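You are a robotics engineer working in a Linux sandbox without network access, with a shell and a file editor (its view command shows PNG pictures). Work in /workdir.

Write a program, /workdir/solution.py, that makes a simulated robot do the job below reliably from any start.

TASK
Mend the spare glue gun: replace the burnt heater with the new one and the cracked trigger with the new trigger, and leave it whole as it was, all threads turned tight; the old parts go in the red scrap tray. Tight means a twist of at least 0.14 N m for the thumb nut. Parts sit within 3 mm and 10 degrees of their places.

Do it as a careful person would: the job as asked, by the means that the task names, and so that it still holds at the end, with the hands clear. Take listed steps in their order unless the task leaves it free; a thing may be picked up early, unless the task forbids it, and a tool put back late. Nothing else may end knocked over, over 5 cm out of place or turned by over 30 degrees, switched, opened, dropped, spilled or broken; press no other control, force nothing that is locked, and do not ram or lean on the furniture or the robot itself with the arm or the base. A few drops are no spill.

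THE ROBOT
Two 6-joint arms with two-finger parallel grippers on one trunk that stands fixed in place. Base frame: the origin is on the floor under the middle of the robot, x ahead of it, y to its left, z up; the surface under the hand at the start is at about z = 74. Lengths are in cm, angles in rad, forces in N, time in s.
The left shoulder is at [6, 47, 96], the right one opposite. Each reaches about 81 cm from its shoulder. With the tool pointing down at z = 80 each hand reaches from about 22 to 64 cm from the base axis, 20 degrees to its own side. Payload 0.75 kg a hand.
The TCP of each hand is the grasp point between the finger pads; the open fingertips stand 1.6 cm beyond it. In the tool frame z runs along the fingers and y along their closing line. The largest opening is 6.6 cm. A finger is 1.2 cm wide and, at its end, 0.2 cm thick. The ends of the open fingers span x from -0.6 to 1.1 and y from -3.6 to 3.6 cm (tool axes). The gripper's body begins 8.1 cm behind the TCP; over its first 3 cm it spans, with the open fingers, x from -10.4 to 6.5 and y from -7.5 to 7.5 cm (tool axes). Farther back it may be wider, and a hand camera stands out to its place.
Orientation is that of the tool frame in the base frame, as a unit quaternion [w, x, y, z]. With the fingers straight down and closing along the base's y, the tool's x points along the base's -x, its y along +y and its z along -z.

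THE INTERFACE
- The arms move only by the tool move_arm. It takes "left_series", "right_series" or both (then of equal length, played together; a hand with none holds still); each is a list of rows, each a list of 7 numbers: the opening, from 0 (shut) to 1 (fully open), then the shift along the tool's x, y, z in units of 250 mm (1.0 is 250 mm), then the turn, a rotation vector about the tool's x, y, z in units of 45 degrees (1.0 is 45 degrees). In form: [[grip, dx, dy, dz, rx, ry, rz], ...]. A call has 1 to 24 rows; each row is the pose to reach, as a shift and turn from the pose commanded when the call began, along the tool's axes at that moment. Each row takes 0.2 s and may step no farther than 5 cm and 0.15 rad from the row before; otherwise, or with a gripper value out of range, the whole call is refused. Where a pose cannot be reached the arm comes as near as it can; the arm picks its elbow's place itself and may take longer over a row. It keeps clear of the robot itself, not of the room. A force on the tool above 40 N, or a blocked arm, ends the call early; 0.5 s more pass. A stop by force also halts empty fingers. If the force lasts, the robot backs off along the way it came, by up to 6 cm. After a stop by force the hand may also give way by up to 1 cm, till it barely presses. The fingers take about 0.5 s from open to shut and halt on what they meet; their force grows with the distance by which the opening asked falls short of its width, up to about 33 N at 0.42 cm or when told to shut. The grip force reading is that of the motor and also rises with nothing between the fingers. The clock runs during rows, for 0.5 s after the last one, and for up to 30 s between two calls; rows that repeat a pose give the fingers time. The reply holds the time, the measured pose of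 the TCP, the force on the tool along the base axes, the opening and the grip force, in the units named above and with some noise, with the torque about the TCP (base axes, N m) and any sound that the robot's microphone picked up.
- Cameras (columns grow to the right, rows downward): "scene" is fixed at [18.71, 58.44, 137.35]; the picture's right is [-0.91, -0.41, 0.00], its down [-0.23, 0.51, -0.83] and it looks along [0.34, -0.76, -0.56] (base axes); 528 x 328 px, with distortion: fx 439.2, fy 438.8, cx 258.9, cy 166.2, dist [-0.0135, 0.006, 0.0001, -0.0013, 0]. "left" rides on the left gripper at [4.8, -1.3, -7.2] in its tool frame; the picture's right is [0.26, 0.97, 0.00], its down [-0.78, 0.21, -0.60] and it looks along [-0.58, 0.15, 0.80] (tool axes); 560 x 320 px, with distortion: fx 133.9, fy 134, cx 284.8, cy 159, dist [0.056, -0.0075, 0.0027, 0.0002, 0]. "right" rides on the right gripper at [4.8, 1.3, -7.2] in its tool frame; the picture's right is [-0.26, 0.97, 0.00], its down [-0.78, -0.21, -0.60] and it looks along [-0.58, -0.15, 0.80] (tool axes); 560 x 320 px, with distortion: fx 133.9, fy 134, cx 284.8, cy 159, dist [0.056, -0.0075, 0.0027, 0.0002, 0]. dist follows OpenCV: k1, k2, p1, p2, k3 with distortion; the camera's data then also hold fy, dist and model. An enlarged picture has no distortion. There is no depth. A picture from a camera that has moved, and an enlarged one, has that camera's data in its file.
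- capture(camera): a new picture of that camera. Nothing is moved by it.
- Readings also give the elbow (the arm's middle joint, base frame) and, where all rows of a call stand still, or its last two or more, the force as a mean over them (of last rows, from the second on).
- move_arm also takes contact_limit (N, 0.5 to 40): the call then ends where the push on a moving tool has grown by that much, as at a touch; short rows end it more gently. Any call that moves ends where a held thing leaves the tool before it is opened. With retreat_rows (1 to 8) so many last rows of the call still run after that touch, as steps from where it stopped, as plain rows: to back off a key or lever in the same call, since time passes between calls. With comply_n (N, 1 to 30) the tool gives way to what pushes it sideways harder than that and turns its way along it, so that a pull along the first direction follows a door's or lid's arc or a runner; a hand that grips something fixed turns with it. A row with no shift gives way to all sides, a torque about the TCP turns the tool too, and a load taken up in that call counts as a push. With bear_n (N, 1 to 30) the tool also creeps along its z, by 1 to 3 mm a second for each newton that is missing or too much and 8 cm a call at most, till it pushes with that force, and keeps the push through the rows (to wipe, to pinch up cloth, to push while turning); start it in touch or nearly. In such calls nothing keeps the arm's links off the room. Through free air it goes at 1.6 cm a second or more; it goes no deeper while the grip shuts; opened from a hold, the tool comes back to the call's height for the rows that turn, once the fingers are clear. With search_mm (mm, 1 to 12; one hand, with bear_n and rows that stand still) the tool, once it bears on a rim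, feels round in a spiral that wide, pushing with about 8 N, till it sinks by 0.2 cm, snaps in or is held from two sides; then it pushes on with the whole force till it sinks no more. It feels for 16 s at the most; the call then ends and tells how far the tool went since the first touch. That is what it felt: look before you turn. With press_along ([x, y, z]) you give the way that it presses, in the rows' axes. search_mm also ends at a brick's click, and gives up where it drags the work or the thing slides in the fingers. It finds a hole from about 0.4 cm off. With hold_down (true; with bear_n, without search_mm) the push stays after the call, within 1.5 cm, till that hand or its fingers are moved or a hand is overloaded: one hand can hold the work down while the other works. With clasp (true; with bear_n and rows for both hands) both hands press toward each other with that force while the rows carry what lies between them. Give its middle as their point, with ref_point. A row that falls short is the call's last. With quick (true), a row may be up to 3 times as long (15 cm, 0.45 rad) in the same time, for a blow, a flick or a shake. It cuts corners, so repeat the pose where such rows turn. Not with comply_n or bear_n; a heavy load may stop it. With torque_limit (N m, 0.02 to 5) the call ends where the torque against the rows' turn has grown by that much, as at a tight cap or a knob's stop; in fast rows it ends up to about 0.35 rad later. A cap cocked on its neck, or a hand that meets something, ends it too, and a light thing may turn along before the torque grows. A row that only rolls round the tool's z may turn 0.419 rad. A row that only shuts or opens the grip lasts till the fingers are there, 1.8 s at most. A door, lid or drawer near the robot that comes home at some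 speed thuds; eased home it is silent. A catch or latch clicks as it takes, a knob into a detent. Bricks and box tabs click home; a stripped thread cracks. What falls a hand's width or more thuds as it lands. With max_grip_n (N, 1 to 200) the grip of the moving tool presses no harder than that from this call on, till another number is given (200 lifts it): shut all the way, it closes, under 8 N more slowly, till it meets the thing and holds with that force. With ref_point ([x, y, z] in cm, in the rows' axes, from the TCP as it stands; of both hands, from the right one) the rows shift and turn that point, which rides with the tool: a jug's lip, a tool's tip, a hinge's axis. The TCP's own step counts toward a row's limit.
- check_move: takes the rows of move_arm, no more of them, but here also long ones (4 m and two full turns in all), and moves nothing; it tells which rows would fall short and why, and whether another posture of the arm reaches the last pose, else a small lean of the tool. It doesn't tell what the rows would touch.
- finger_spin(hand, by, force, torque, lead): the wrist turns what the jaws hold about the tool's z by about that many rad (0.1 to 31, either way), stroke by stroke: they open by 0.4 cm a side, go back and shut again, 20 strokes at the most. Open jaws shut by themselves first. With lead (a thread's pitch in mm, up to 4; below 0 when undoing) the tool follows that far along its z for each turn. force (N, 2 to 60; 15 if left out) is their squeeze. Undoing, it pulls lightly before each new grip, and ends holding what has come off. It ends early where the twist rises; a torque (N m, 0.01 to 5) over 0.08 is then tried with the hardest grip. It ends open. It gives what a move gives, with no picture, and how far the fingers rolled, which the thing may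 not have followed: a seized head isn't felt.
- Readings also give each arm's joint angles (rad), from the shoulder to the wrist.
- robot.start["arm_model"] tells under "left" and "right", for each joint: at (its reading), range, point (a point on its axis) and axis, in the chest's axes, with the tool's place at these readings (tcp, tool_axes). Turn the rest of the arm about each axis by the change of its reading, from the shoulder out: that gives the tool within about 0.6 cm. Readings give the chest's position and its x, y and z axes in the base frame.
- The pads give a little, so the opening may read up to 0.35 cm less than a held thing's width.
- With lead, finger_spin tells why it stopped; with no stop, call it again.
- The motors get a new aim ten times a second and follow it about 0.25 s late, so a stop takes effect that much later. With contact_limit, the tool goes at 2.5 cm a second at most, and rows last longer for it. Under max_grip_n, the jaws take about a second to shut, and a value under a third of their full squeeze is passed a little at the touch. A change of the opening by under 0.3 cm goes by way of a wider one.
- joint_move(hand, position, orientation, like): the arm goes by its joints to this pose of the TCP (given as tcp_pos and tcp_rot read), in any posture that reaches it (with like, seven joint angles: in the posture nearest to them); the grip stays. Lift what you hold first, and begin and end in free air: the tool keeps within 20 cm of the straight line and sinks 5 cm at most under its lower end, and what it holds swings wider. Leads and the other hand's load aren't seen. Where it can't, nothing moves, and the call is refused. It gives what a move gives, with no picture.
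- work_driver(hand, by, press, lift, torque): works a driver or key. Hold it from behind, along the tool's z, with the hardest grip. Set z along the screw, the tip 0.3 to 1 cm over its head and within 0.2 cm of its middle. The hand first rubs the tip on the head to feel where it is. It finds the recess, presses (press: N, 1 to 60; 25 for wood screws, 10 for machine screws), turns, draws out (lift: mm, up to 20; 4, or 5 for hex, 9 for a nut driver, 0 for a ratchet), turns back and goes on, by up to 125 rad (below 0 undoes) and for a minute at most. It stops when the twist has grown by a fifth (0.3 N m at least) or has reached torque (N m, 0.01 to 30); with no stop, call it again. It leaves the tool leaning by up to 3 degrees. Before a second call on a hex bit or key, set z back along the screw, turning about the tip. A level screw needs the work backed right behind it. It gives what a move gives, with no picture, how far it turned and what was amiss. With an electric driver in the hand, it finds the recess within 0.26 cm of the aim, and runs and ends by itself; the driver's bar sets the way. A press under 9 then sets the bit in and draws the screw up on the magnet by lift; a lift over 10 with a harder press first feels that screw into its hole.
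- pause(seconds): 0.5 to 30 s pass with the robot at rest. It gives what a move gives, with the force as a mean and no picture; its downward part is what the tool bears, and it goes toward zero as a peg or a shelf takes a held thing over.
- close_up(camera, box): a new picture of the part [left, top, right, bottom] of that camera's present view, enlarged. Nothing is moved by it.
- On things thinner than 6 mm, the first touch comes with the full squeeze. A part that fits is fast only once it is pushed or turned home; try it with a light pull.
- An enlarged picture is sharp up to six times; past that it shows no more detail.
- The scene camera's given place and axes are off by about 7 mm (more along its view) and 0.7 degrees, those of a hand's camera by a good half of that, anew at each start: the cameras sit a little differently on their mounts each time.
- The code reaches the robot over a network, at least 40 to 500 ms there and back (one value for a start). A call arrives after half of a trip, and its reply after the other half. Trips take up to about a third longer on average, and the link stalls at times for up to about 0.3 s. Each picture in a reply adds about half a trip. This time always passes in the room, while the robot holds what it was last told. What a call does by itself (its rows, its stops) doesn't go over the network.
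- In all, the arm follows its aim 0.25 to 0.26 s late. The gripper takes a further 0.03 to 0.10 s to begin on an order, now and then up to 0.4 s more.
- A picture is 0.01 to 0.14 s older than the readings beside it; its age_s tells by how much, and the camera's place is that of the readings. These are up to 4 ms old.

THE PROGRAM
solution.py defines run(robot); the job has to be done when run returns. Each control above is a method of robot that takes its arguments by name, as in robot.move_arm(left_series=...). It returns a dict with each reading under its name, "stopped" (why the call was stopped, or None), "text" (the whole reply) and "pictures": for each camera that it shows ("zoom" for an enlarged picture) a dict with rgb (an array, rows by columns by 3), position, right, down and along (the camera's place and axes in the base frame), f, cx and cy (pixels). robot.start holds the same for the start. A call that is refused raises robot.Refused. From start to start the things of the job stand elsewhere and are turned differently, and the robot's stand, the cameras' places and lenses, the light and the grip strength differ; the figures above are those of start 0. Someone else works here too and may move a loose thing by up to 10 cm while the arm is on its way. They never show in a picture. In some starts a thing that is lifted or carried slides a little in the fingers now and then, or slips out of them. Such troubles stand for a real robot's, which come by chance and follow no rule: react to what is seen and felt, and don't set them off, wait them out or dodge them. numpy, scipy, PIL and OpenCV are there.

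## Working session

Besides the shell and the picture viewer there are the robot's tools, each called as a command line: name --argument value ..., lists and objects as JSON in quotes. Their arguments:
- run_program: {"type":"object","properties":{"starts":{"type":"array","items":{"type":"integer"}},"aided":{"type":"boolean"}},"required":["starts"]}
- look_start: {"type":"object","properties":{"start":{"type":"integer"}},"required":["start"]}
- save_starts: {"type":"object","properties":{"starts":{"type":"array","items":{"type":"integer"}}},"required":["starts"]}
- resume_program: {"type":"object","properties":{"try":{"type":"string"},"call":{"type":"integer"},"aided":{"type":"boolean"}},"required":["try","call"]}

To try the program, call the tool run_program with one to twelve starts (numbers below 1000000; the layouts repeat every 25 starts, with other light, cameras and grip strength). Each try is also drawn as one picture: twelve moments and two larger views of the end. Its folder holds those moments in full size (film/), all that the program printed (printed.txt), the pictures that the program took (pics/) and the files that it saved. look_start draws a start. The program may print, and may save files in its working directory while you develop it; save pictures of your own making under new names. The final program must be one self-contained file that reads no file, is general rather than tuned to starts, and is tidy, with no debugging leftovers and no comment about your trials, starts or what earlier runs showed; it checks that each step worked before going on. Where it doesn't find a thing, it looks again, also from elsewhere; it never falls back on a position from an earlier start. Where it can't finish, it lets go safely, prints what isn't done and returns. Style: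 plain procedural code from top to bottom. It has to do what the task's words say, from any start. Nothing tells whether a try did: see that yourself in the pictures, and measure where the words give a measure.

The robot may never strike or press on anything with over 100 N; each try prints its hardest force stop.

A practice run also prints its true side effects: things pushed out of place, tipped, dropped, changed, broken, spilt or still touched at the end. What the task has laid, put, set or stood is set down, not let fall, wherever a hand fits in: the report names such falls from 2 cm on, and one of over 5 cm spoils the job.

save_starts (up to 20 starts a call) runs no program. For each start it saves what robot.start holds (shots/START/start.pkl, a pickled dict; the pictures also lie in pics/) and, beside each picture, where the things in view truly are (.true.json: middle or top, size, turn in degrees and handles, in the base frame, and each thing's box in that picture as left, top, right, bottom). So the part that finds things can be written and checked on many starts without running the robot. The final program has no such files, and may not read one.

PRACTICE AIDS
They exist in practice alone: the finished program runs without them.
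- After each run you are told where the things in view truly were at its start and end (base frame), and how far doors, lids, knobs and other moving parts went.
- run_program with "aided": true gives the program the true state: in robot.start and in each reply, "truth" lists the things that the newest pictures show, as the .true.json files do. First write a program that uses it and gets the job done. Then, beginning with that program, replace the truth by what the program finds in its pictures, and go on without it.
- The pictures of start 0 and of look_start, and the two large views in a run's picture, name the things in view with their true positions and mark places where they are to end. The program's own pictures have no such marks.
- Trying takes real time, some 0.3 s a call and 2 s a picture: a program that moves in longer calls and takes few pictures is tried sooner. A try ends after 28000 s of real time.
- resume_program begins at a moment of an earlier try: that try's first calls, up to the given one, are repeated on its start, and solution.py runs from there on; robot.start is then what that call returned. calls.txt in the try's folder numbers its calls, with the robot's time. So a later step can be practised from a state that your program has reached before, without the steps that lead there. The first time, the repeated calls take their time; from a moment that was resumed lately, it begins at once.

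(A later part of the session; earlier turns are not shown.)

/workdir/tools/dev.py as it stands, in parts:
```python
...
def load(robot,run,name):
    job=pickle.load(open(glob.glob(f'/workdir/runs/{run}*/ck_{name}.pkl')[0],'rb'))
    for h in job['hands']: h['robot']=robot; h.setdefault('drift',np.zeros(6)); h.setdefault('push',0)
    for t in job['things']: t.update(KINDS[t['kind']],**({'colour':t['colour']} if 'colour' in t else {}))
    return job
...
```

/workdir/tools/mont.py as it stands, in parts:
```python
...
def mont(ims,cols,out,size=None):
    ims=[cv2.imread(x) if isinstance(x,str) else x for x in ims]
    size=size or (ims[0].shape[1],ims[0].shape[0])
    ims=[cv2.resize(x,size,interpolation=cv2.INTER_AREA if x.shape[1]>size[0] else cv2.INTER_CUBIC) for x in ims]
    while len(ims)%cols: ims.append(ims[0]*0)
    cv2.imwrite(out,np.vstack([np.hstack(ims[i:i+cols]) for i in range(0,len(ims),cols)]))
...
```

```bash
cd /workdir && cat tools/dev.py tools/ba.py tools/m_parts.py solution.py tools/old_job.py tools/mont.py
```

```text
"""development harness: loads the sources, counts calls, logs pictures"""
import sys,pickle,glob,json,time,os
sys.path.insert(0,'/workdir/tools')
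exec(open('/workdir/tools/ba.py').read())
for _f in sorted(glob.glob('/workdir/src/[c-y]_*.py')): exec(compile(open(_f).read(),_f,'exec'))
PICS=[]
_placed=placed
def placed(hand,pic):
    pic=_placed(hand,pic); pic['hand']=hand['name']; pic['opening']=hand['opening']; PICS.append(pic); return pic
def dump(state=None):
    pickle.dump([{k:v for k,v in p.items() if k not in('tones','hues') and not isinstance(k,tuple)} for p in PICS],open('pics.pkl','wb'))
    if state is not None: pickle.dump(strip(state),open('state.pkl','wb'))
def strip(s):
    if isinstance(s,dict): return {k:strip(v) for k,v in s.items() if k not in('robot','tones')}
    if isinstance(s,(list,tuple)): return type(s)(strip(v) for v in s)
    return s
def brief(r):
    return ' | '.join(l for l in r['text'].split('\n') if not l.startswith(('left_','right_','chest')) and 'joints allow' not in l)
def ps(M): return f"{M[:3,3].round(2)} rv{np.degrees(rotvec(M)).round(1)}"
def lastrun(k=-1): return sorted(glob.glob('/workdir/runs/*'),key=lambda d:int(os.path.basename(d).split('_')[0]))[k]
def show(pic,items,scale=1,**kw):
    V=inv(pic['pose']); return draw(pic,[(s,V@M) for s,M in items],scale,[pic['fingers']],**kw)
class Proxy:
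    def __init__(s,robot,base=0,loud=False): s._r=robot; s.n=base; s.start=robot.start; s.Refused=robot.Refused; s.loud=loud; s.clock=0; s.last=None
    def __getattr__(s,k):
        f=getattr(s._r,k)
        def g(**kw):
            s.n+=1
            t=time.time(); c=s.clock; r=f(**kw); s.clock=r.get('clock',s.clock); s.last=r
            open('times.txt','a').write(f'{s.n} {k} sim {s.clock-c:.1f} real {time.time()-t:.1f} at {time.time()%10000:.0f} open {r.get("right_opening")}\n')
            if 'clock' in r:
                b=brief(r)
                if '|' in b or r['stopped']: print(f'   [{s.n}]',k,b,'STOP:' if r['stopped'] else '',r['stopped'] or '')
            return r
        return g
def ckpt(robot,name,state):
    pickle.dump(strip(state),open(f'ck_{name}.pkl','wb')); print(f'## checkpoint {name} at call {robot.n}, t={robot.clock}')
def restore(robot,run,name):
    st=pickle.load(open(glob.glob(f'/workdir/runs/{run}*/ck_{name}.pkl')[0],'rb'))
    for h in st['H'].values(): h.update(robot=robot,drift=np.zeros(6),push=0,way=np.zeros(6),resting=False,holds=None)
    return st
def job_clock(job): return getattr(job['hands'][0]['robot'],'clock',0)
def dv(job,thing): return ps(inv(job['gun']['pose'])@thing['pose'])
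def truth_of(robot,names=None):
    T=[t for t in robot.last.get('truth',[]) if 'centre' in t]
    return ' '.join(f"{t['name'][-9:]}{t['centre']}/{t['yaw']:.0f}"+(f"/t{t['tilt']}" if t['tilt'] else '') for t in T if (names is None or any(n in t['name'] for n in names)) and 'board' not in t['name'] and 'leaflet' not in t['name'])
def save(robot,name,job):
    hs=job['hands']; rb=hs[0]['robot']; ov=job['overviews']; job['overviews']={}
    for h in hs: h['robot']=None
    pickle.dump(job,open(f'ck_{name}.pkl','wb'))
    for h in hs: h['robot']=rb
    job['overviews']=ov
    print(f'## checkpoint {name} at call {robot.n}, t={robot.clock}')
def load(robot,run,name):
    job=pickle.load(open(glob.glob(f'/workdir/runs/{run}*/ck_{name}.pkl')[0],'rb'))
    for h in job['hands']: h['robot']=robot; h.setdefault('drift',np.zeros(6)); h.setdefault('push',0)
    for t in job['things']: t.update(KINDS[t['kind']],**({'colour':t['colour']} if 'colour' in t else {}))
    return job
def named(job,name): return [t for t in job['things'] if t['name']==name][0]
LOG=[]
_note=note
def note(hand,reply):
    if 'aim' not in hand: return _note(hand,reply)
    before=hand['joints']-hand['offsets']; aim=hand['aim']
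    try: return _note(hand,reply)
    finally:
        q=hand['joints']-hand['offsets']; qa=inverse(hand,hand['base']@aim,q); n=hand['name']
        LOG.append(dict(n=getattr(hand['robot'],'n',0),hand=n,before=before,q=q,aim=qa,way=np.array(hand['way']),drift=hand['drift'].copy(),holds=hand['holds'] and hand['holds']['name'],who=sys._getframe(1).f_code.co_name,
          force=reply[n+'_contact_force'],moment=reply[n+'_moment'],at=hand['at'],opening=hand['opening'],clock=reply['clock']))
_dump=dump
def dump(state=None):
    _dump(state); pickle.dump(LOG,open('log.pkl','wb'))
"""development: bundle adjustment of shape parameters"""
import sys,pickle,glob,json
sys.path.insert(0,'/workdir/tools')
exec(open('/workdir/src/a_geom.py').read()); exec(open('/workdir/src/b_fit.py').read())
from mont import mont
def q2R(q): return Rotation.from_quat([q[1],q[2],q[3],q[0]]).as_matrix()
def camT(p):
    R=np.array([p['right'],p['down'],p['along']],float).T
    u,_,v=np.linalg.svd(R); return pose(p['position'],u@v)
def toolT(r,h): return pose(r[h+'_tcp_pos'],q2R(r[h+'_tcp_rot']))
def dT(x): return pose(x[:3],rot(x[3:6]))
def draw(pic,items,scale=2,blockers=(),gamma=.7,crop=None,spacing=4):
    im=(255*(pic['rgb'][:,:,::-1]/255.)**gamma).astype('u1')
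    im=cv2.resize(im,None,fx=scale,fy=scale,interpolation=cv2.INTER_CUBIC)
    cols=[(255,0,255),(255,255,0),(0,255,255),(0,0,255),(255,128,0),(255,255,255)]
    for k,(sh,M) in enumerate(items):
        bl=list(blockers)+[apply(m,s['tris']) for j,(s,m) in enumerate(items) if j!=k]
        if not len(sh['edges']): continue
        i,s=edge_samples(pic,sh,M,bl,spacing)
        uv=pixels(pic,apply(M,edge_points(sh,i,s)[0]))
        for u,v in (uv+.5)*scale-.5: cv2.circle(im,(int(round(u*16)),int(round(v*16))),12,cols[k%6],-1,cv2.LINE_AA,4)
    if crop: im=im[int(crop[1]*scale):int(crop[3]*scale),int(crop[0]*scale):int(crop[2]*scale)]
    return im
def adjust(build,par,free,views,poses,schedule=((14,5),(8,3),(5,1.5),(3,1),(3,.8)),prior=None,psig=.15,verbose=True,spacing=5):
    """build(par)->dict of shapes; views: list of (pic,[(shape name, fn(poses)->M, [pose keys])]); poses: dict key->4x4 (right perturbed)
    prior: dict key->(M0,sigmas)"""
    idx=[(k,j) for k in free for j in range(np.size(par[k]))]
    par={k:np.array(v,float) for k,v in par.items()}; par0={k:v.copy() for k,v in par.items()}
    keys=list(poses); n=len(idx)+6*len(keys); prior=prior or {}
    for reach,width in schedule:
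        S=build(par); obs=[]
        dS=[]
        for k,j in idx:
            q={a:b.copy() for a,b in par.items()}; q[k].reshape(-1)[j]+=1e-4; dS.append(build(q))
        for pic,items in views:
            Ms=[fn(poses) for _,fn,_ in items]
            for a,(name,fn,pk) in enumerate(items):
                sh=S[name] if isinstance(name,str) else name
                if not len(sh['edges']) or pk is None: continue
                bl=[apply(Ms[b],(S[it[0]] if isinstance(it[0],str) else it[0])['tris']) for b,it in enumerate(items) if b!=a]
                i,s=edge_samples(pic,sh,Ms[a],bl,spacing)
                if len(i)<3: continue
                P,al=edge_points(sh,i,s); uv,nr=edge_normals(pic,Ms[a],P,al)
                pl,w=edge_peaks(pic,uv,nr,reach)
                J=np.zeros((len(i),n))
                if isinstance(name,str):
                  for c,d in enumerate(dS):
                    Pd=edge_points(d[name],i,s)[0]
                    if np.any(Pd!=P): J[:,c]=((pixels(pic,apply(Ms[a],Pd))-uv)*nr).sum(1)/1e-4
                for key in pk:
                    for j in range(6):
                        q=dict(poses); q[key]=poses[key]@dT(np.eye(6)[j]*1e-5)
                        J[:,len(idx)+6*keys.index(key)+j]=((pixels(pic,apply(fn(q),P))-uv)*nr).sum(1)/1e-5
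                obs.append((J,pl,w))
        J=np.vstack([o[0] for o in obs]); pl=np.vstack([o[1] for o in obs]); w=np.vstack([o[2] for o in obs])
        x=np.zeros(n); H0=np.zeros(n); x0=np.zeros(n)
        for c,(k,j) in enumerate(idx): H0[c]=1/psig**2; x0[c]=par0[k].reshape(-1)[j]-par[k].reshape(-1)[j]
        for c,key in enumerate(keys):
            sl=slice(len(idx)+6*c,len(idx)+6*c+6)
            if key in prior:
                M0,sg=prior[key]; D=inv(poses[key])@M0; x0[sl]=np.r_[D[:3,3],rotvec(D)]; H0[sl]=1/np.array(sg)**2
            else: H0[sl]=[1,1,1,100,100,100]
        for it in range(8):
            m,v=nearest_peak(pl,w,J@x,width*(1.6 if it<3 else 1))
            W=v/width**2/2; H=J.T@(J*W[:,None])+np.diag(H0)
            x+=np.linalg.solve(H,J.T@(W*m)+H0*(x0-x))
        for c,(k,j) in enumerate(idx): par[k].reshape(-1)[j]+=x[c]
        for c,key in enumerate(keys): poses[key]=poses[key]@dT(x[len(idx)+6*c:][:6])
        if verbose: print('reach',reach,'n',len(m),'vote %.2f'%v.mean(),'rms %.2f'%np.sqrt((v*m*m).sum()/v.sum()))
    sd=np.sqrt(np.diag(inv(H))); sds={}
    for c,(k,j) in enumerate(idx): sds.setdefault(k,[]).append(sd[c])
    if verbose:
        for k in free: print(f"  {k}={np.round(par[k],3).tolist()}, #sd {np.max(sds[k]):.3f}")
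    return par,poses
def ortho(p,M,z,x0,x1,y0,y1,ppc=50,grid=True,gamma=.75):
    """M: frame in camera axes"""
    xs=x0+(np.arange(int((x1-x0)*ppc))+.5)/ppc; ys=y1-(np.arange(int((y1-y0)*ppc))+.5)/ppc
    X,Y=np.meshgrid(xs,ys); uv=pixels(p,apply(M,np.stack([X,Y,X*0+z],-1)))
    im=cv2.remap(np.ascontiguousarray(p['rgb'][:,:,::-1]),uv[...,0].astype('f4'),uv[...,1].astype('f4'),cv2.INTER_CUBIC)
    im=(255*(im/255.)**gamma).astype('u1')
    if grid:
        for x in range(int(np.ceil(x0)),int(np.floor(x1))+1):
            u=int((x-x0)*ppc); cv2.putText(im,str(x),(u-4,10),0,.35,(255,255,0),1)
            for y in range(int(np.ceil(y0)),int(np.floor(y1))+1): cv2.drawMarker(im,(u,int((y1-y)*ppc)),(255,255,0),0,5,1)
        for y in range(int(np.ceil(y0)),int(np.floor(y1))+1): cv2.putText(im,str(y),(0,int((y1-y)*ppc)+3),0,.35,(255,255,0),1)
    return im
def back(p,M,uv,axis,val):
    """pixel onto the plane axis=val of frame M (in camera axes)"""
    C=inv(M); d=C[:3,:3]@[(uv[0]-p['cx'])/p['f'],(uv[1]-p['cy'])/p['f'],1]
    return C[:3,3]+d*(val-C[axis,3])/d[axis]
def tri(obs):
    A=np.zeros((3,3));b=np.zeros(3)
    for p,M,uv in obs:
        C=inv(M); d=unit(C[:3,:3]@[(uv[0]-p['cx'])/p['f'],(uv[1]-p['cy'])/p['f'],1]); Q=np.eye(3)-np.outer(d,d); A+=Q;b+=Q@C[:3,3]
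    return np.linalg.solve(A,b)
np.set_printoptions(suppress=True,precision=3,linewidth=170)
exec(open('/workdir/tools/dev.py').read())
P=pickle.load(open('/workdir/runs/017_start0/pics.pkl','rb'))
def setup(pics,items,poses,sig=(.04,.04,.04,.003,.003,.003)):
    views=[];prior={}
    for k,p in enumerate(pics):
        key=('c',k); poses[key]=p['pose'].copy(); prior[key]=(p['pose'].copy(),sig)
        its=[(n,(lambda Q,key=key,o=o:inv(Q[key])@Q[o]),[key,o]) for n,o in items]
        its.append(({'edges':np.zeros((0,13)),'tris':p['fingers']},lambda Q:np.eye(4),None))
        views.append((p,its))
    return views,prior
def drawall(views,S,poses,ks,out='a',cols=3,scale=1):
    mont([draw(p,[(S[n] if isinstance(n,str) else n,fn(poses)) for n,fn,_ in it],scale) for p,it in [views[k] for k in ks]],cols,f'/workdir/view/{out}.png')
def stadium(a,b,r,n=8):
    a,b=np.array(a,float),np.array(b,float); t=np.arctan2(*(b-a)[::-1])
    s=t+np.linspace(-np.pi/2,np.pi/2,n+1)
    return np.vstack([b+r*np.c_[np.cos(s),np.sin(s)],a-r*np.c_[np.cos(s),np.sin(s)]])
def trigger(q):
    R,h,r=q['hub']; zb,ch=q['bz']; ra,za=q['arm']; r0,z1,r1,z2=q['pin']; x,y=q['at']
    b=q['blade']
    return join(lathe([(R,0),(R,h)],n=32),mark(ring(r),h),prism(b,q['b0'],zb),prism(stadium((0,0),(x,y),ra),0,za),lathe([(r0,za),(r0,z1),(r1,z2)],x,y,n=16,skip=(0,1)))
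def heater(q):
    L,w,h=q['block']; rn,x1,r2,x2=q['nozzle']; rs,xs=q['sleeve']
    X=pose((0,0,h/2),rot([0,np.pi/2,0]))
    return join(prism(rect(-L/2,L/2,-w/2,w/2),0,h),moved(lathe([(r2,x2),(rn,x1),(rn,-L/2)],skip=(1,)),X),moved(lathe([(rs,L/2),(rs,xs)]),X))
if __name__=='__main__':
    T=[p for p in P if p.get('tag')=='trigger']
    b=(np.array([(-.6,.8),(.85,.5),(2.1,4.45),(1.85,4.85),(.95,4.75)])@rot([0,0,np.radians(-169)])[:2,:2].T)
    par=dict(hub=[.82,1.5,.32],bz=[1.5,.1],b0=0,arm=[.45,1.2],pin=[.24,1.7,.1,2.0],at=[1.72,.3],blade=b)
    build=lambda q:dict(t=trigger(q))
    poses={'t':flat(32.7,-4.65,74.99,169)}
    views,prior=setup(T,[('t','t')],poses)
    prior['t']=(poses['t'].copy(),[1,1,.2,.005,.005,.05])
    par,poses=adjust(build,par,[],views,poses,prior=prior,schedule=((14,5),(8,3)))
    par,poses=adjust(build,par,['hub','bz','arm','pin','at','blade'],views,poses,prior=prior,schedule=((14,5),(8,3),(5,1.5),(3,1),(3,1)))
    print(ps(poses['t']))
    drawall(views,build(par),poses,range(8),'a')
    T=[p for p in P if p.get('tag')=='heater']
    par=dict(block=[3.6,2,2],nozzle=[.47,-4.7,.12,-5.9],sleeve=[.7,3.5])
    build=lambda q:dict(t=heater(q))
    g=flat(50.8,-33.4,74.99,-21)@pose((1.2,0,0))
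    g,s=fit([T[6]],heater(par),g,(.5,.5,.3,1,1,5),1.5,10); print(s)
    poses={'t':g}
    views,prior=setup(T,[('t','t')],poses)
    prior['t']=(poses['t'].copy(),[1,1,.2,.01,.01,.05])
    par,poses=adjust(build,par,[],views,poses,prior=prior,schedule=((14,5),(8,3)))
    par,poses=adjust(build,par,['nozzle','sleeve','block'],views,poses,prior=prior,schedule=((14,5),(8,3),(5,1.5),(3,1),(3,1)))
    print(ps(poses['t']))
    drawall(views,build(par),poses,range(8),'b')
exec(open('/workdir/tools/dev.py').read())
def run(robot):
    robot=Proxy(robot,153)
    old=restore(robot,'015_start0','parked0'); L,R=old['H']['left'],old['H']['right']
    job={'hands':[L,R],'things':[],'overviews':{},'floor':old['gun'][2,3],'squeeze':15,'blocked':[]}
    gun=job['gun']=new_thing(job,'gun','body'); gun['pose']=flat(*old['gun'][:3,3],yaw_of(old['gun'])); gun['lost']=False
    cover=new_thing(job,'cover','cover',gun); link=new_thing(job,'link','link',gun); feeder=new_thing(job,'feeder','feeder',gun)
    oh=new_thing(job,'burnt heater','heater',gun,colour='dark',spot=(-.5,0,1.6),area=13); ot=new_thing(job,'cracked trigger','trigger',gun,colour=None)
    tray=new_thing(job,'tray','tray'); nh=new_thing(job,'new heater','heater'); nt=new_thing(job,'new trigger','trigger')
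    nuts=[new_thing(job,'nut','nut') for k in (0,1)]
    prev=load(robot,'020_start0','found')
    for t,o in zip(job['things'],prev['things']):
        if t['lost']: t.update(pose=o['pose'],lost=False)
    for n in nuts: n['pose']=flat(*n['pose'][:2,3],job['floor'])
    rest(L,job); glide(R,raised(R['at'],1))
    try:
        park(job,cover);  save(robot,'cover',job)
        park(job,link);  save(robot,'link',job)
        scrap(job,oh,tray);  save(robot,'oh',job)
        scrap(job,ot,tray);  save(robot,'ot',job)
        bring(job,nh,lambda:seats_for(job,nh,SEATS['heater'])); print(truth_of(robot,['new h','body'])); save(robot,'nh',job)
        bring(job,nt,lambda:seats_for(job,nt,SEATS['trigger'])); print(truth_of(robot,['new t','body'])); save(robot,'nt',job)
        print(see_thing(R,job,feeder)); seat=link_seat(job,nt,feeder); print(ps(seat))
        bring(job,link,lambda:seats_for(job,link,seat)); print(truth_of(robot,['link','new t','feeder','body'])); save(robot,'link2',job)
        bring(job,cover,lambda:seats_for(job,cover,SEATS['cover'])); print(truth_of(robot,['cover','body'])); save(robot,'cover2',job)
        for n,stud in zip(nuts,STUDS):
            bring(job,n,lambda:seats_for(job,n,flat(*stud,NUT_FREE))); print(truth_of(robot,['nut','body'])); save(robot,'nut',job)
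    except Trouble as e: print('TROUBLE',e)
    finally: dump()
# ---------------------------------------------------------------- looking at the gun

def heading(degrees):
    return np.array([np.cos(np.radians(degrees)), np.sin(np.radians(degrees)), 0])


def distance(hand, point):
    return norm((np.asarray(point) - hand["points"][1])[:2])


def study_gun(hand, job):
    """Looks at the gun from several sides and corrects the hand's readings by what it sees."""
    G, views = job["gun"], []
    way = bearing(hand, G[:3, 3])
    middle = G[:3, 3] + heading(way) * min(0, 55 - distance(hand, G[:3, 3]))
    for out, up, yaw, lean in ((0, 14, 0, 0), (0, 14, 120, 0), (4, 10, 50, 20), (4, 10, -50, 20), (0, 14, -120, 0), (0, 9, 0, 0)):
        target = pose(middle + out * heading(way) + (0, 0, up), tool_down(way + yaw, lean, way))
        if margin(hand, target) < 0:
            continue
        travel(hand, target)
        if not views and not find_mount(hand):
            raise Trouble("the %s camera doesn't show the fingers" % hand["name"])
        pic = close_view(hand, apply(G, level(OUTLINE, 2)))
        seen, score = fit([pic], job["gun shape"], G, (1, 1, 1, 3, 3, 3), 2.0, 6)
        seen, score = fit([pic], job["gun shape"], seen, (1, 1, 1, 3, 3, 3), 0.4, 1)
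        print("   view", ps(seen), round(score, 2))
        if score > 0.6:
            G = seen
            views.append((hand["joints"], inv(pic["pose"]) @ seen))
    if len(views) < 3:
        raise Trouble("the %s camera doesn't show the gun well" % hand["name"])
    G, spread = true_up(hand, views, G)
    print("   trued", ps(G), spread, np.degrees(hand["offsets"]).round(2), ps(hand["mount"]))
    if any(other["trued"] for other in job["hands"]):
        hand["base"] = job["gun"] @ inv(G)
        locate(hand, hand["read"])
    else:
        job["gun"] = G
    hand["trued"] = True


# ---------------------------------------------------------------- thumb nuts

def nut_grip(foot, yaw, lean):
    """The tool's pose on a nut whose underside is at this point."""
    return pose(foot + np.array([0, 0, 0.38 + 0.2 * np.sin(np.radians(lean))]), tool_down(yaw, lean, yaw)) @ pose((-0.5 if lean else 0, 0, -TIP))


def nut_stroke(hand, foot):
    """The least lean with which the hand can turn a nut there, and how far it turns to either side (degrees)."""
    for lean, sweep in ((0, 150), (10, 75), (15, 70), (20, 65), (25, 60), (25, 50), (30, 45), (30, 35)):
        if all(margin(hand, nut_grip(foot, bearing(hand, foot) + turn, lean)) > 0 for turn in (-sweep, sweep)):
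            return lean, sweep
    return None


def turn_about(hand, point, angle, lean, rise=0.0, **options):
    """Turns the tool about the upright line through a point (degrees, anticlockwise from above)."""
    if not lean:
        count = int(abs(angle) / 23.2) + 1
        return play(hand, [hand["aim"] @ flat(yaw=-angle * (k + 1) / count) for k in range(count)], **options)
    count = int(abs(angle) / 7.9) + 1
    shares = np.arange(1, count + 1) / count
    options["bearing_down"] = not rise
    return follow(hand, [pose((0, 0, rise * min(1, 4 * s))) @ about(point, rot([0, 0, np.radians(angle * s)])) @ hand["at"] for s in shares], **options)


def see_nut(hand, job, stud, height):
    """Looks at the gun round a stud. Returns the height of the nut on it, and how well the nut was seen."""
    G = job["gun"]
    nut = pose((*stud, height))
    pic = close_view(hand, around(apply(G, nut[:3, 3]), 4.5))
    seen, score = fit([pic], join(COVER, SHELL), G, (0.3, 0.3, 0.1, 0.3, 0.3, 0.5), 0.4, 0, [(NUT, G @ nut)])
    if score > 0.6:
        job["gun"] = G = seen
    nut, nut_score = fit([pic], NUT, G @ nut, (0.02, 0.02, 0.3, 0.1, 0.1, 0.1), reach=14)
    print("   gun", ps(seen), round(score, 2), "nut", (inv(G) @ nut)[:3, 3], round(nut_score, 2))
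    return (inv(G) @ nut)[2, 3], nut_score


def raised(M, height):
    return pose((0, 0, height)) @ M


def undo_nut(hand, job, stud):
    """Turns a nut off its stud and lifts it."""
    height, spare, turned = NUT_SEAT, 0, 0
    foot = apply(job["gun"], (*stud, height))
    (lean, sweep), way = nut_stroke(hand, foot), bearing(hand, foot)
    ask_opening(hand, 3.2)
    travel(hand, raised(nut_grip(foot, way - sweep, lean), 5))
    reach_pose(hand, raised(nut_grip(foot, way - sweep, lean), 2), 0.12, 2)
    for stroke in range(60):
        t = time.time()
        height, score = see_nut(hand, job, stud, height)
        foot = apply(job["gun"], (*stud, height))
        grip = nut_grip(foot, way - sweep, lean)
        err = lambda yaw: (hand['at'][:3, 3] - nut_grip(foot, yaw, lean)[:3, 3]).round(2)
        miss = hand["at"][:3, 3] - grip[:3, 3]
        if norm(miss[:2]) > 0.2 or abs(miss[2]) > 0.2:
            reach_pose(hand, grip, 0.13, 3, 0.7)
        e0 = err(way - sweep)
        ask_opening(hand, 0)
        reply = turn_about(hand, foot, 2 * sweep, lean, max_grip_n=20 if stroke < 2 else 10)
        turned += 2 * sweep
        print(stroke, turned, miss.round(2), e0, err(way + sweep), hand["opening"], round(time.time() - t), hand["robot"].clock)
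        spare += 2 * sweep if height > 3.34 else 0
        if spare >= 300:
            move(hand, raised(hand["at"], 2.5), 0.5)
            return
        ask_opening(hand, 3.2)
        turn_about(hand, foot, -2 * sweep, lean, 0.1)
    raise Trouble("a nut doesn't come off")
import cv2,glob,numpy as np,sys
def mont(ims,cols,out,size=None):
    ims=[cv2.imread(x) if isinstance(x,str) else x for x in ims]
    size=size or (ims[0].shape[1],ims[0].shape[0])
    ims=[cv2.resize(x,size,interpolation=cv2.INTER_AREA if x.shape[1]>size[0] else cv2.INTER_CUBIC) for x in ims]
    while len(ims)%cols: ims.append(ims[0]*0)
    cv2.imwrite(out,np.vstack([np.hstack(ims[i:i+cols]) for i in range(0,len(ims),cols)]))
if __name__=='__main__':
    mont(sys.argv[2:],int(sys.argv[1]),'/workdir/view/a.png')
```

```bash
cd /workdir && cat runs/023_start0/printed.txt | cut -c1-260 | head -120
```

```text
  plan cover right [42.55 -5.64 78.51] rv[-177.8  -18.1  -12.4] [30.85 11.66 74.91] rv[  0.    0.  -59.9] True 350.2
   gun [43.52 -1.2  75.02] rv[ -0.   -0.  -90.9] 0.86
   see cover [ 0.  -0.   1.3] rv[ 0.1 -0.1  0. ] 0.88 loose [0.  0.  1.3] rv[ 0.2 -0.2  0. ] 0.88
   gripped cover 4.26 [-0.08  0.03  0.01] [-0.06 -0.11 -0.05] [ 0.88  0.83  1.22 -0.1   1.   -2.4 ]
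   load [-0.2  -0.   -0.02] rv[-0.1  0.  -0.4] 0.8 loose [-0.21  0.   -0.04] rv[ 0.1  0.1 -0.4] 0.81
   lower [-0.04 -0.1  -0.19] ([-0.05, 0.02, 0.09], 1.5) ([-0.02, 0.11, 0.02], 0.7) ([0.1, 0.31, 0.0], 11.9)
   see cover [-13.15 -12.61   0.05] rv[ 0.3  0.1 30.1] 0.88 loose [-13.15 -12.61   0.05] rv[ 0.4  0.1 30.1] 0.88
## checkpoint cover at call 186, t=379.9
  plan link right [47.3  -4.53 78.66] rv[ 61.6 161.   -4.3] [ 52.62 -10.54  75.03] rv[-0.  -0.  29.1] True 379.9
   gun [43.57 -1.2  75.01] rv[  0.1   0.1 -90.7] 0.84
   see link [3.22 3.74 1.82] rv[-0.  0. 50.] 0.72 loose [3.19 3.7  1.85] rv[-2.1  1.7 49.9] 0.77
   gripped link 1.0 [-0.01  0.05  0.08] [ 0.06  0.12 -0.1 ] [ 0.85  1.12  0.62 -0.14  1.39  1.58]
   load [-0.    0.02 -0.01] rv[-0.2  0.6 -0.5] 0.66 loose [ 0.    0.01 -0.07] rv[-0.6  1.4 -0.7] 0.71
   lower [-0.06 -0.01  0.03] ([0.05, -0.07, 0.16], 1.6) ([0.22, 0.05, 0.16], 5.8)
   see link [9.11 9.53 0.05] rv[ -0.3   0.1 120.2] 0.64 loose [9.19 9.44 0.24] rv[ -3.8  -1.6 120. ] 0.64
## checkpoint link at call 209, t=405.3
  plan burnt heater right [48.56  1.79 77.96] rv[-113.5 -112.1  -26.4] [ 42.68 -15.3   75.33] rv[  0.  -0. 164.] True 405.3
   gun [43.54 -1.24 75.01] rv[  0.1   0.1 -90.7] 0.83
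   see burnt heater [-3.96  4.94  0.3 ] rv[-0.1 -0.   0.2] 0.76 loose [-3.95  4.89  0.5 ] rv[-3.5 -2.2  0.3] 0.84
   gripped burnt heater 1.93 [-0.01 -0.09 -0.03] [-0.01 -0.1  -0.18] [0.75 1.1  0.75 0.39 1.   2.17]
   load [-0.09 -0.02  0.  ] rv[-0.5  0.  -0. ] 0.71 loose [-0.12 -0.07  0.08] rv[-3.1 -1.4 -0. ] 0.76
   lower [-0.11 -0.09 -0.07] ([0.04, -0.01, 0.23], 0.9) ([0.16, 0.17, 0.09], 5.1)
   see burnt heater [13.87 -0.51  0.33] rv[  -0.4   -0.3 -105.9] 0.72 loose [13.82 -0.7   0.83] rv[  -6.5   -0.3 -105.4] 0.88
## checkpoint oh at call 235, t=437.9
  plan cracked trigger right [42.93 -1.38 77.45] rv[178.5 -14.3  12.5] [ 44.99 -22.52  75.21] rv[  0.2   0.4 -76.1] True 437.9
   gun [43.51 -1.2  74.95] rv[  0.1   0.  -90.8] 0.82
   see cracked trigger [0.44 2.22 0.35] rv[0.  0.  3.1] 0.59 loose [0.45 2.25 0.55] rv[1.5 0.8 3.1] 0.64
   gripped cracked trigger 1.45 [ 0.04 -0.03  0.04] [-0.13 -0.15 -0.42] [ 0.93  1.02  0.89 -0.13  1.17 -2.05]
   load [-0.06 -0.01  0.01] rv[-0.1 -0.1  2.7] 0.68 loose [-0.16 -0.03 -0.01] rv[-0.7  3.7  2.8] 0.7
   lower [0.05 0.03 0.08] ([0.09, 0.13, 0.34], 3.0) ([0.24, 0.12, 0.23], 8.5)
   see cracked trigger [21.29  2.12  0.43] rv[ 0.  -0.1 12.1] 0.68 loose [21.32  2.16  0.57] rv[ 0.8 -1.3 11.7] 0.72
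## checkpoint ot at call 261, t=459.9
  plan new heater right [ 52.47 -34.16  77.41] rv[ -29.5 -151.5   -6.8] [48.52  2.69 75.26] rv[  0.1   0.  -90.8] True 459.9
   see new heater [32.55  8.55 -0.04] rv[-0.   0.2 68.7] 0.8 loose [32.58  8.58  0.39] rv[-1.2 -4.9 68.9] 0.85
   gripped new heater 1.94 [0.   0.06 0.1 ] [0.   0.1  0.19] [0.17 0.97 1.03 0.24 1.53 0.5 ]
   load [-0.07 -0.01  0.  ] rv[-0.  -0.1  0.6] 0.67 loose [-0.03 -0.09  0.2 ] rv[-5.2 -2.4  0.7] 0.86
   gun [43.57 -1.18 74.96] rv[  0.1   0.  -90.8] 0.76
   load [-0. -0.  0.] rv[ 0.  -0.1 -0. ] 0.81 loose [0.01 0.01 0.05] rv[ 0.7 -0.6  0. ] 0.82
   gun [43.6  -1.22 74.96] rv[  0.1   0.  -90.9] 0.86
   lower [-0.05  0.    0.03] ([0.03, 0.02, 1.15], 1.8) ([0.24, 0.16, 0.92], 1.0) ([0.31, 0.15, 0.79], 4.7)
   load [0. 0. 0.] rv[-0.  -0.1 -0. ] 0.81 loose [0.02 0.01 0.04] rv[ 0.4 -0.6 -0. ] 0.82
   gun [43.6  -1.17 74.96] rv[  0.1   0.  -90.9] 0.85
   lower [-0.02  0.01 -0.04] ([0.04, 0.14, 0.99], 0.6) ([-0.05, 0.01, 0.4], 1.1) ([0.05, 0.1, 0.32], 1.8) ([0.06, 0.2, 0.22], 6.7)
   gun [43.62 -1.18 74.99] rv[  0.1   0.  -90.4] 0.85
   see new heater [-3.95  4.98  0.3 ] rv[-0.   0.  -0.2] 0.79 loose [-3.96  4.95  0.5 ] rv[-1.6 -0.9 -0.4] 0.89
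ew heater[48.2, 4.4, 76.5]/-90  gun body[43.2, -0.8, 77.1]/-90
## checkpoint nh at call 298, t=493.0
  plan new trigger right [33.49 -1.95 77.05] rv[  99.  -142.2    6.9] [45.86 -1.64 75.34] rv[  0.1   0.  -89.9] True 493.0
   see new trigger [  3.52 -11.01   0.06] rv[  -0.3   -0.2 -101.6] 0.75 loose [  3.51 -11.02   0.1 ] rv[  -0.7   -0.3 -101.6] 0.76
   gripped new trigger 1.4 [ 0.03 -0.04 -0.1 ] [ 0.02 -0.   -0.17] [ 1.03  0.96  1.01 -0.02  1.31 -0.17]
   load [0.01 0.11 0.  ] rv[ 0.1 -0.   0.3] 0.75 loose [0.02 0.13 0.04] rv[ 0.6 -0.2  0.2] 0.77
   gun [43.53 -1.12 74.95] rv[  0.1   0.  -90.5] 0.82
   load [0.   0.   0.01] rv[ 0.  -0.   0.1] 0.74 loose [-0.05  0.05  0.11] rv[1.7 2.8 0. ] 0.8
   gun [43.54 -1.17 74.94] rv[  0.2  -0.  -90.6] 0.84
   lower [-0.05 -0.03 -0.19] ([0.04, 0.11, 1.5], 0.0) ([-0.0, 0.08, 1.07], 0.9) ([0.01, 0.01, 0.71], 1.3) ([0.06, 0.06, 0.28], 1.6) ([0.03, 0.06, -0.03], 1.4) ([0.1, 0.17, -0.06], 9.4)
   gun [43.6  -1.09 74.93] rv[  0.2  -0.  -90.2] 0.84
   see new trigger [0.46 2.23 0.35] rv[-0.  -0.  -0.6] 0.65 loose [0.49 2.27 0.54] rv[ 1.4 -1.2 -0.7] 0.71
w trigger[43.2, -1.5, 76.4]/-90/t3  gun body[43.3, -0.7, 77.1]/-90
## checkpoint nt at call 331, t=526.1
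   gun [43.61 -1.1  74.92] rv[  0.2  -0.1 -90.2] 0.84
   see feeder [4.19 4.93 0.33] rv[-0.  -0.  -0.1] 0.76 loose [4.24 4.77 0.51] rv[-6.  -5.5 -1.5] 0.89
True
[3.11 3.74 1.82] rv[ 0.   0.  52.1]
  plan link right [ 53.09 -10.38  76.86] rv[-43.8 166.7   3.1] [47.33 -4.23 76.75] rv[  0.1  -0.1 -38.2] True 526.1
   see link [9.31 9.42 0.13] rv[ -0.6   0.3 119.6] 0.65 loose [9.36 9.41 0.18] rv[ -3.5  -3.5 119.7] 0.63
   gripped link 1.04 [ 0.05 -0.02  0.06] [-0.08  0.14  0.1 ] [ 0.67  1.02  0.88 -0.02  1.1   0.17]
   load [-0.03  0.02  0.  ] rv[ 0.  -0.1  0.1] 0.76 loose [-0.04  0.03  0.03] rv[ 0.8 -0.6  0.2] 0.78
   gun [43.66 -1.07 74.99] rv[  0.2   0.  -90.2] 0.83
   load [-0.   -0.02  0.  ] rv[ 0.  -0.  -0.4] 0.74 loose [-0.01 -0.01  0.02] rv[ 0.7  0.  -0.3] 0.75
   gun [43.64 -1.11 75.02] rv[  0.2   0.1 -90.2] 0.84
   lower [0.   0.07 0.09] ([-0.05, -0.1, -0.07], 2.7) ([-0.02, -0.06, -0.01], 1.0) ([0.1, 0.08, -0.08], 9.5)
   gun [43.66 -1.01 75.01] rv[  0.2   0.2 -90.2] 0.85
   see link [3.21 3.71 1.82] rv[-0.   0.  51.5] 0.74 loose [3.17 3.67 1.87] rv[-1.6  1.8 51.4] 0.8
w trigger[43.2, -1.5, 76.4]/-91/t3 ck feeder[48.3, -4.8, 76.5]/-90 gger link[47.0, -3.8, 77.4]/-38/t2  gun body[43.3, -0.6, 77.1]/-90
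## checkpoint link2 at call 362, t=553.6
  plan cover right [32.39  7.69 77.34] rv[-165.7  -61.5  -12. ] [43.66 -1.01 76.31] rv[  0.2   0.2 -90.2] True 553.6
   see cover [-13.14 -12.62   0.01] rv[ 0.3 -0.1 29.5] 0.88 loose [-13.14 -12.62  -0.01] rv[ 0.5 -0.1 29.4] 0.88
   gripped cover 4.28 [ 0.06 -0.03  0.12] [ 0.07 -0.06 -0.2 ] [ 1.14  1.07  0.77 -0.07  1.16 -2.69]
   load [-0.2   0.02 -0.02] rv[-0.   0.  -0.4] 0.81 loose [-0.21  0.02 -0.04] rv[ 0.2  0.  -0.4] 0.82
   gun [43.56 -1.03 74.99] rv[  0.2   0.2 -90.1] 0.88
   load [ 0.    0.   -0.01] rv[-0.1 -0.   0.1] 0.82 loose [-0.    0.   -0.01] rv[-0.  -0.   0.1] 0.81
   lower [0.12 0.01 0.05] ([0.11, 0.05, 2.46], 1.0) ([0.01, -0.04, 1.98], 1.5) ([0.12, -0.0, 1.6], 0.4) ([0.03, -0.0, 1.19], 1.4) ([0.05, 0.03, 0.81], 1.0) ([0.04, 0.04, 0.42], 0.8) ([0.05, 0.03, 0.06], 1.3) ([0.14, 0.07, -0.02], 12.4)
   gun [43.69 -0.95 75.  ] rv[  0.1   0.1 -90.2] 0.85
   see cover [0.  0.  1.3] rv[ 0.1 -0.2  0. ] 0.88 loose [0.  0.  1.3] rv[ 0.3 -0.4 -0. ] 0.89
gun cover[43.3, -0.6, 77.3]/-89  gun body[43.3, -0.6, 77.1]/-89
## checkpoint cover2 at call 394, t=583.1
  plan nut right [ 33.13 -10.25  76.86] rv[  0. 180.   0.] [34.95 -0.12 75.  ] rv[ -0.   -0.2 179.8] False 583.1
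   see nut [  9.34 -10.77  -0.08] rv[-0.   0.  96.2] 0.57 loose [  9.3  -10.85   0.02] rv[ -0.5   3.2 100.3] 0.62
   gripped nut 1.9 [-0.04 -0.08 -0.02] [-0.08 -0.19 -0.16] [0.93 0.65 1.63 0.01 0.87 0.82]
   load [ 0.02 -0.05 -0.  ] rv[-0.   0.1  0.5] 0.44 loose [ 0.01 -0.05 -0.1 ] rv[0.4 2.  0.8] 0.6
   lower [ 0.01  0.05 -0.05] ([-0.11, -0.14, -0.03], -0.1) ([0.0, -0.04, -0.18], 1.3) ([0.13, 0.2, -0.19], 8.7)
   see nut [-0.97 -8.51 -0.02] rv[  0.    0.  -83.4] 0.66 loose [-0.98 -8.53 -0.04] rv[ -0.2  -0.1 -82.4] 0.66
  plan nut right [34.84  0.01 76.93] rv[-179.6  -10.    -0.1] [34.95 -0.12 75.  ] rv[ -0.   -0.2 179.8] False 608.0
   see nut [-0.96 -8.5  -0.02] rv[ -0.    0.  -77.7] 0.59 loose [-0.93 -8.73 -0.38] rv[ -2.6  -4.1 -77.4] 0.61
   gripped nut 1.82 [ 0.02 -0.04  0.06] [ 0.07 -0.11 -0.07] [ 1.02  0.93  1.06 -0.    1.15 -2.34]
   load [ 0.05 -0.01 -0.  ] rv[ 0.2 -0.1 -0.1] 0.57 loose [ 0.11 -0.03 -0.11] rv[0.5 1.7 2.7] 0.63
   lower [-0.02 -0.01 -0.04] ([0.14, 0.06, 0.19], 1.0) ([0.11, 0.02, -0.03], 2.8) ([0.18, 0.15, -0.04], 8.2)
   see nut [-0.96 -8.58 -0.03] rv[ -0.1   0.  -82.7] 0.62 loose [-0.98 -8.64 -0.1 ] rv[ -1.8  -0.4 -80.7] 0.65
  plan nut right [34.78 -0.01 76.92] rv[-179.5  -11.1    0. ] [34.95 -0.12 75.  ] rv[ -0.   -0.2 179.8] False 629.3
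   see nut [-0.95 -8.57 -0.04] rv[ -0.1  -0.  -76.9] 0.57 loose [-0.9  -8.54 -0.13] rv[  3.5  -0.3 -76.8] 0.6
   gripped nut 1.87 [-0.02 -0.03  0.13] [-0.08 -0.17 -0.1 ] [ 1.02  0.93  1.07  0.    1.15 -2.34]
   load [ 0.04 -0.04 -0.01] rv[-0.   0.1 -0. ] 0.44 loose [ 0.1  -0.05 -0.2 ] rv[0.1 0.7 1.4] 0.62
   lower [-0.11 -0.15 -0.15] ([0.03, 0.08, 0.17], 0.8) ([0.11, 0.08, -0.15], 1.7) ([0.08, 0.04, -0.25], 6.0)
   see nut [-0.82 -8.5  -0.02] rv[ -0.    0.  -83.9] 0.6 loose [-0.82 -8.55 -0.08] rv[ -0.8  -1.1 -85.7] 0.6
  plan nut right [34.86 -0.15 76.93] rv[-179.6   -9.2   -0. ] [34.95 -0.12 75.  ] rv[ -0.   -0.2 179.8] False 651.0
   see nut [-0.8  -8.56 -0.01] rv[ -0.1  -0.  -78. ] 0.58 loose [-0.78 -8.84 -0.42] rv[ -4.2  -4.4 -74.9] 0.62
   gripped nut 1.92 [ 0.02 -0.05  0.13] [0.12 0.12 0.13] [ 1.02  0.93  1.06 -0.    1.15 -2.33]
   load [-0.03 -0.01 -0.01] rv[ 0.1 -0.1 -0.2] 0.55 loose [ 0.05 -0.05 -0.15] rv[-0.5  1.5  0.9] 0.65
   lower [ 0.05  0.   -0.05] ([0.02, -0.02, 0.21], 1.6) ([0.05, 0.09, -0.05], 4.7)
   see nut [-0.9  -8.69 -0.05] rv[ -0.    0.  -83.9] 0.59 loose [-0.93 -8.79 -0.18] rv[ -2.2  -0.7 -83.1] 0.64
TROUBLE the nut didn't get to its place
```

```bash
cd /workdir && cat > /tmp/v.py <<'E'
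exec(open('/workdir/tools/dev.py').read())
P=pickle.load(open('/workdir/runs/023_start0/pics.pkl','rb'))
print(len(P))
ims=[(255*(P[k]['rgb'][:,:,::-1]/255.)**.7).astype('u1') for k in (6,7,9,14,15,16,17,18,22)]
mont(ims,3,'/workdir/view/a.png')
E
python3 /tmp/v.py
```

```text
44
```

View /workdir/view/a.png

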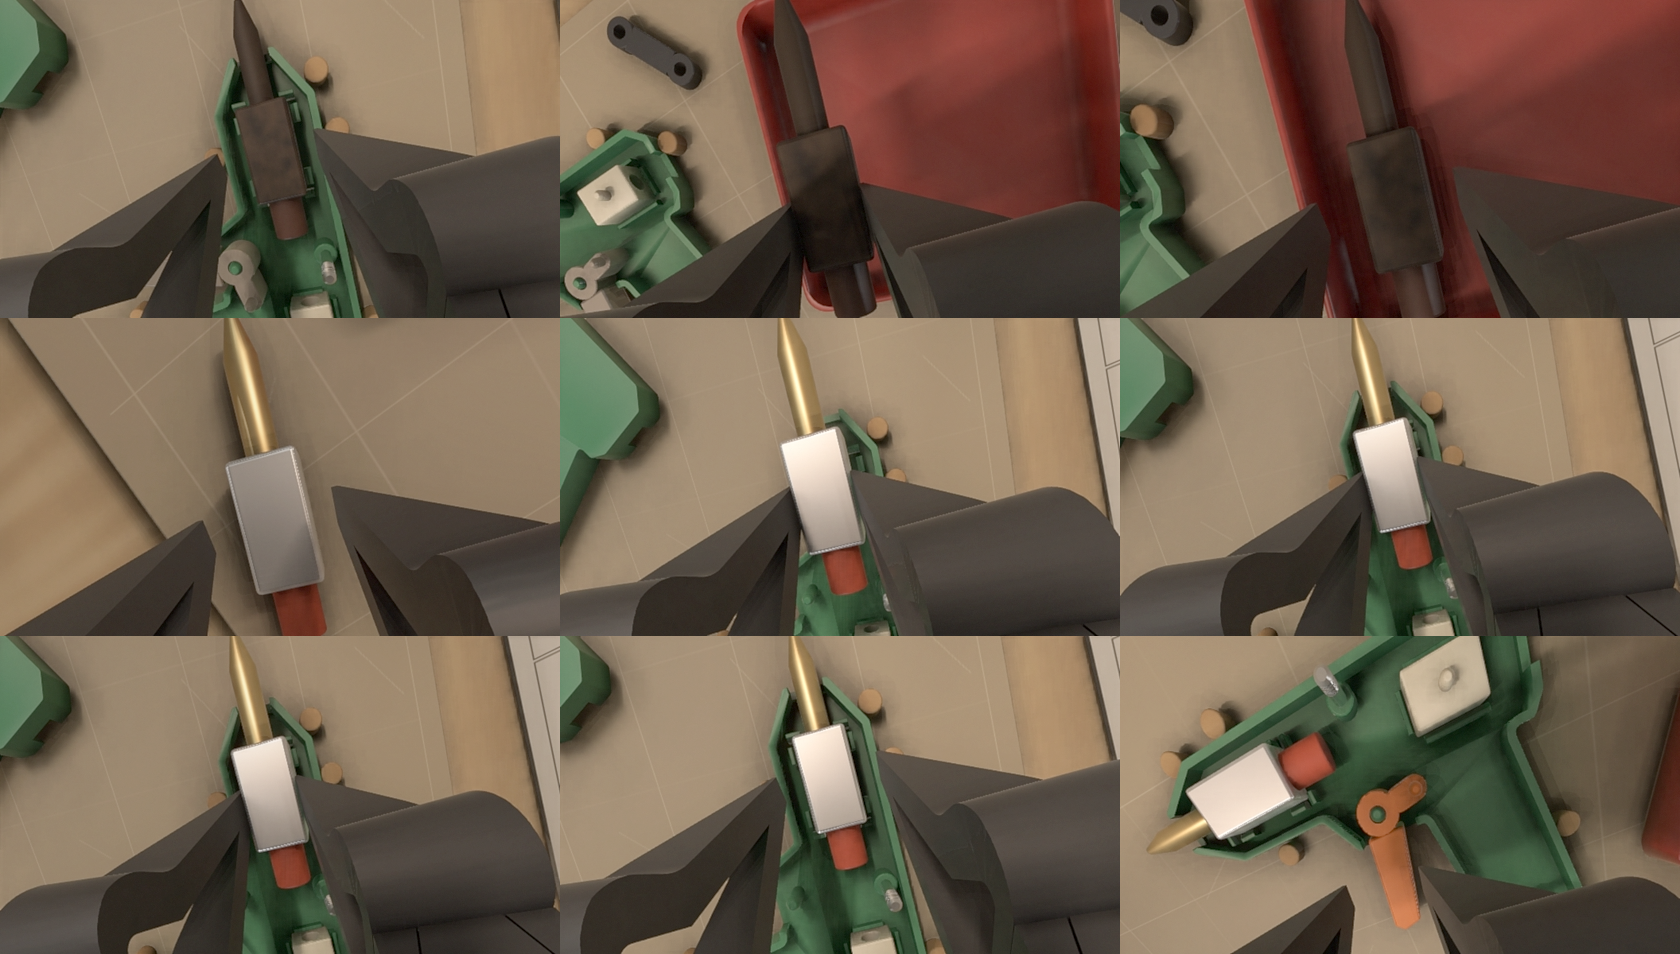

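```bash
cd /workdir && cat > /tmp/v.py <<'E'
exec(open('/workdir/tools/dev.py').read())
P=pickle.load(open('/workdir/runs/023_start0/pics.pkl','rb'))
ims=[(255*(P[k]['rgb'][:,:,::-1]/255.)**.7).astype('u1') for k in (3,10,20,21,23,26,27,28,33,34,35,36)]
mont(ims,3,'/workdir/view/a.png')
E
python3 /tmp/v.py
```

```text
(no output)
```

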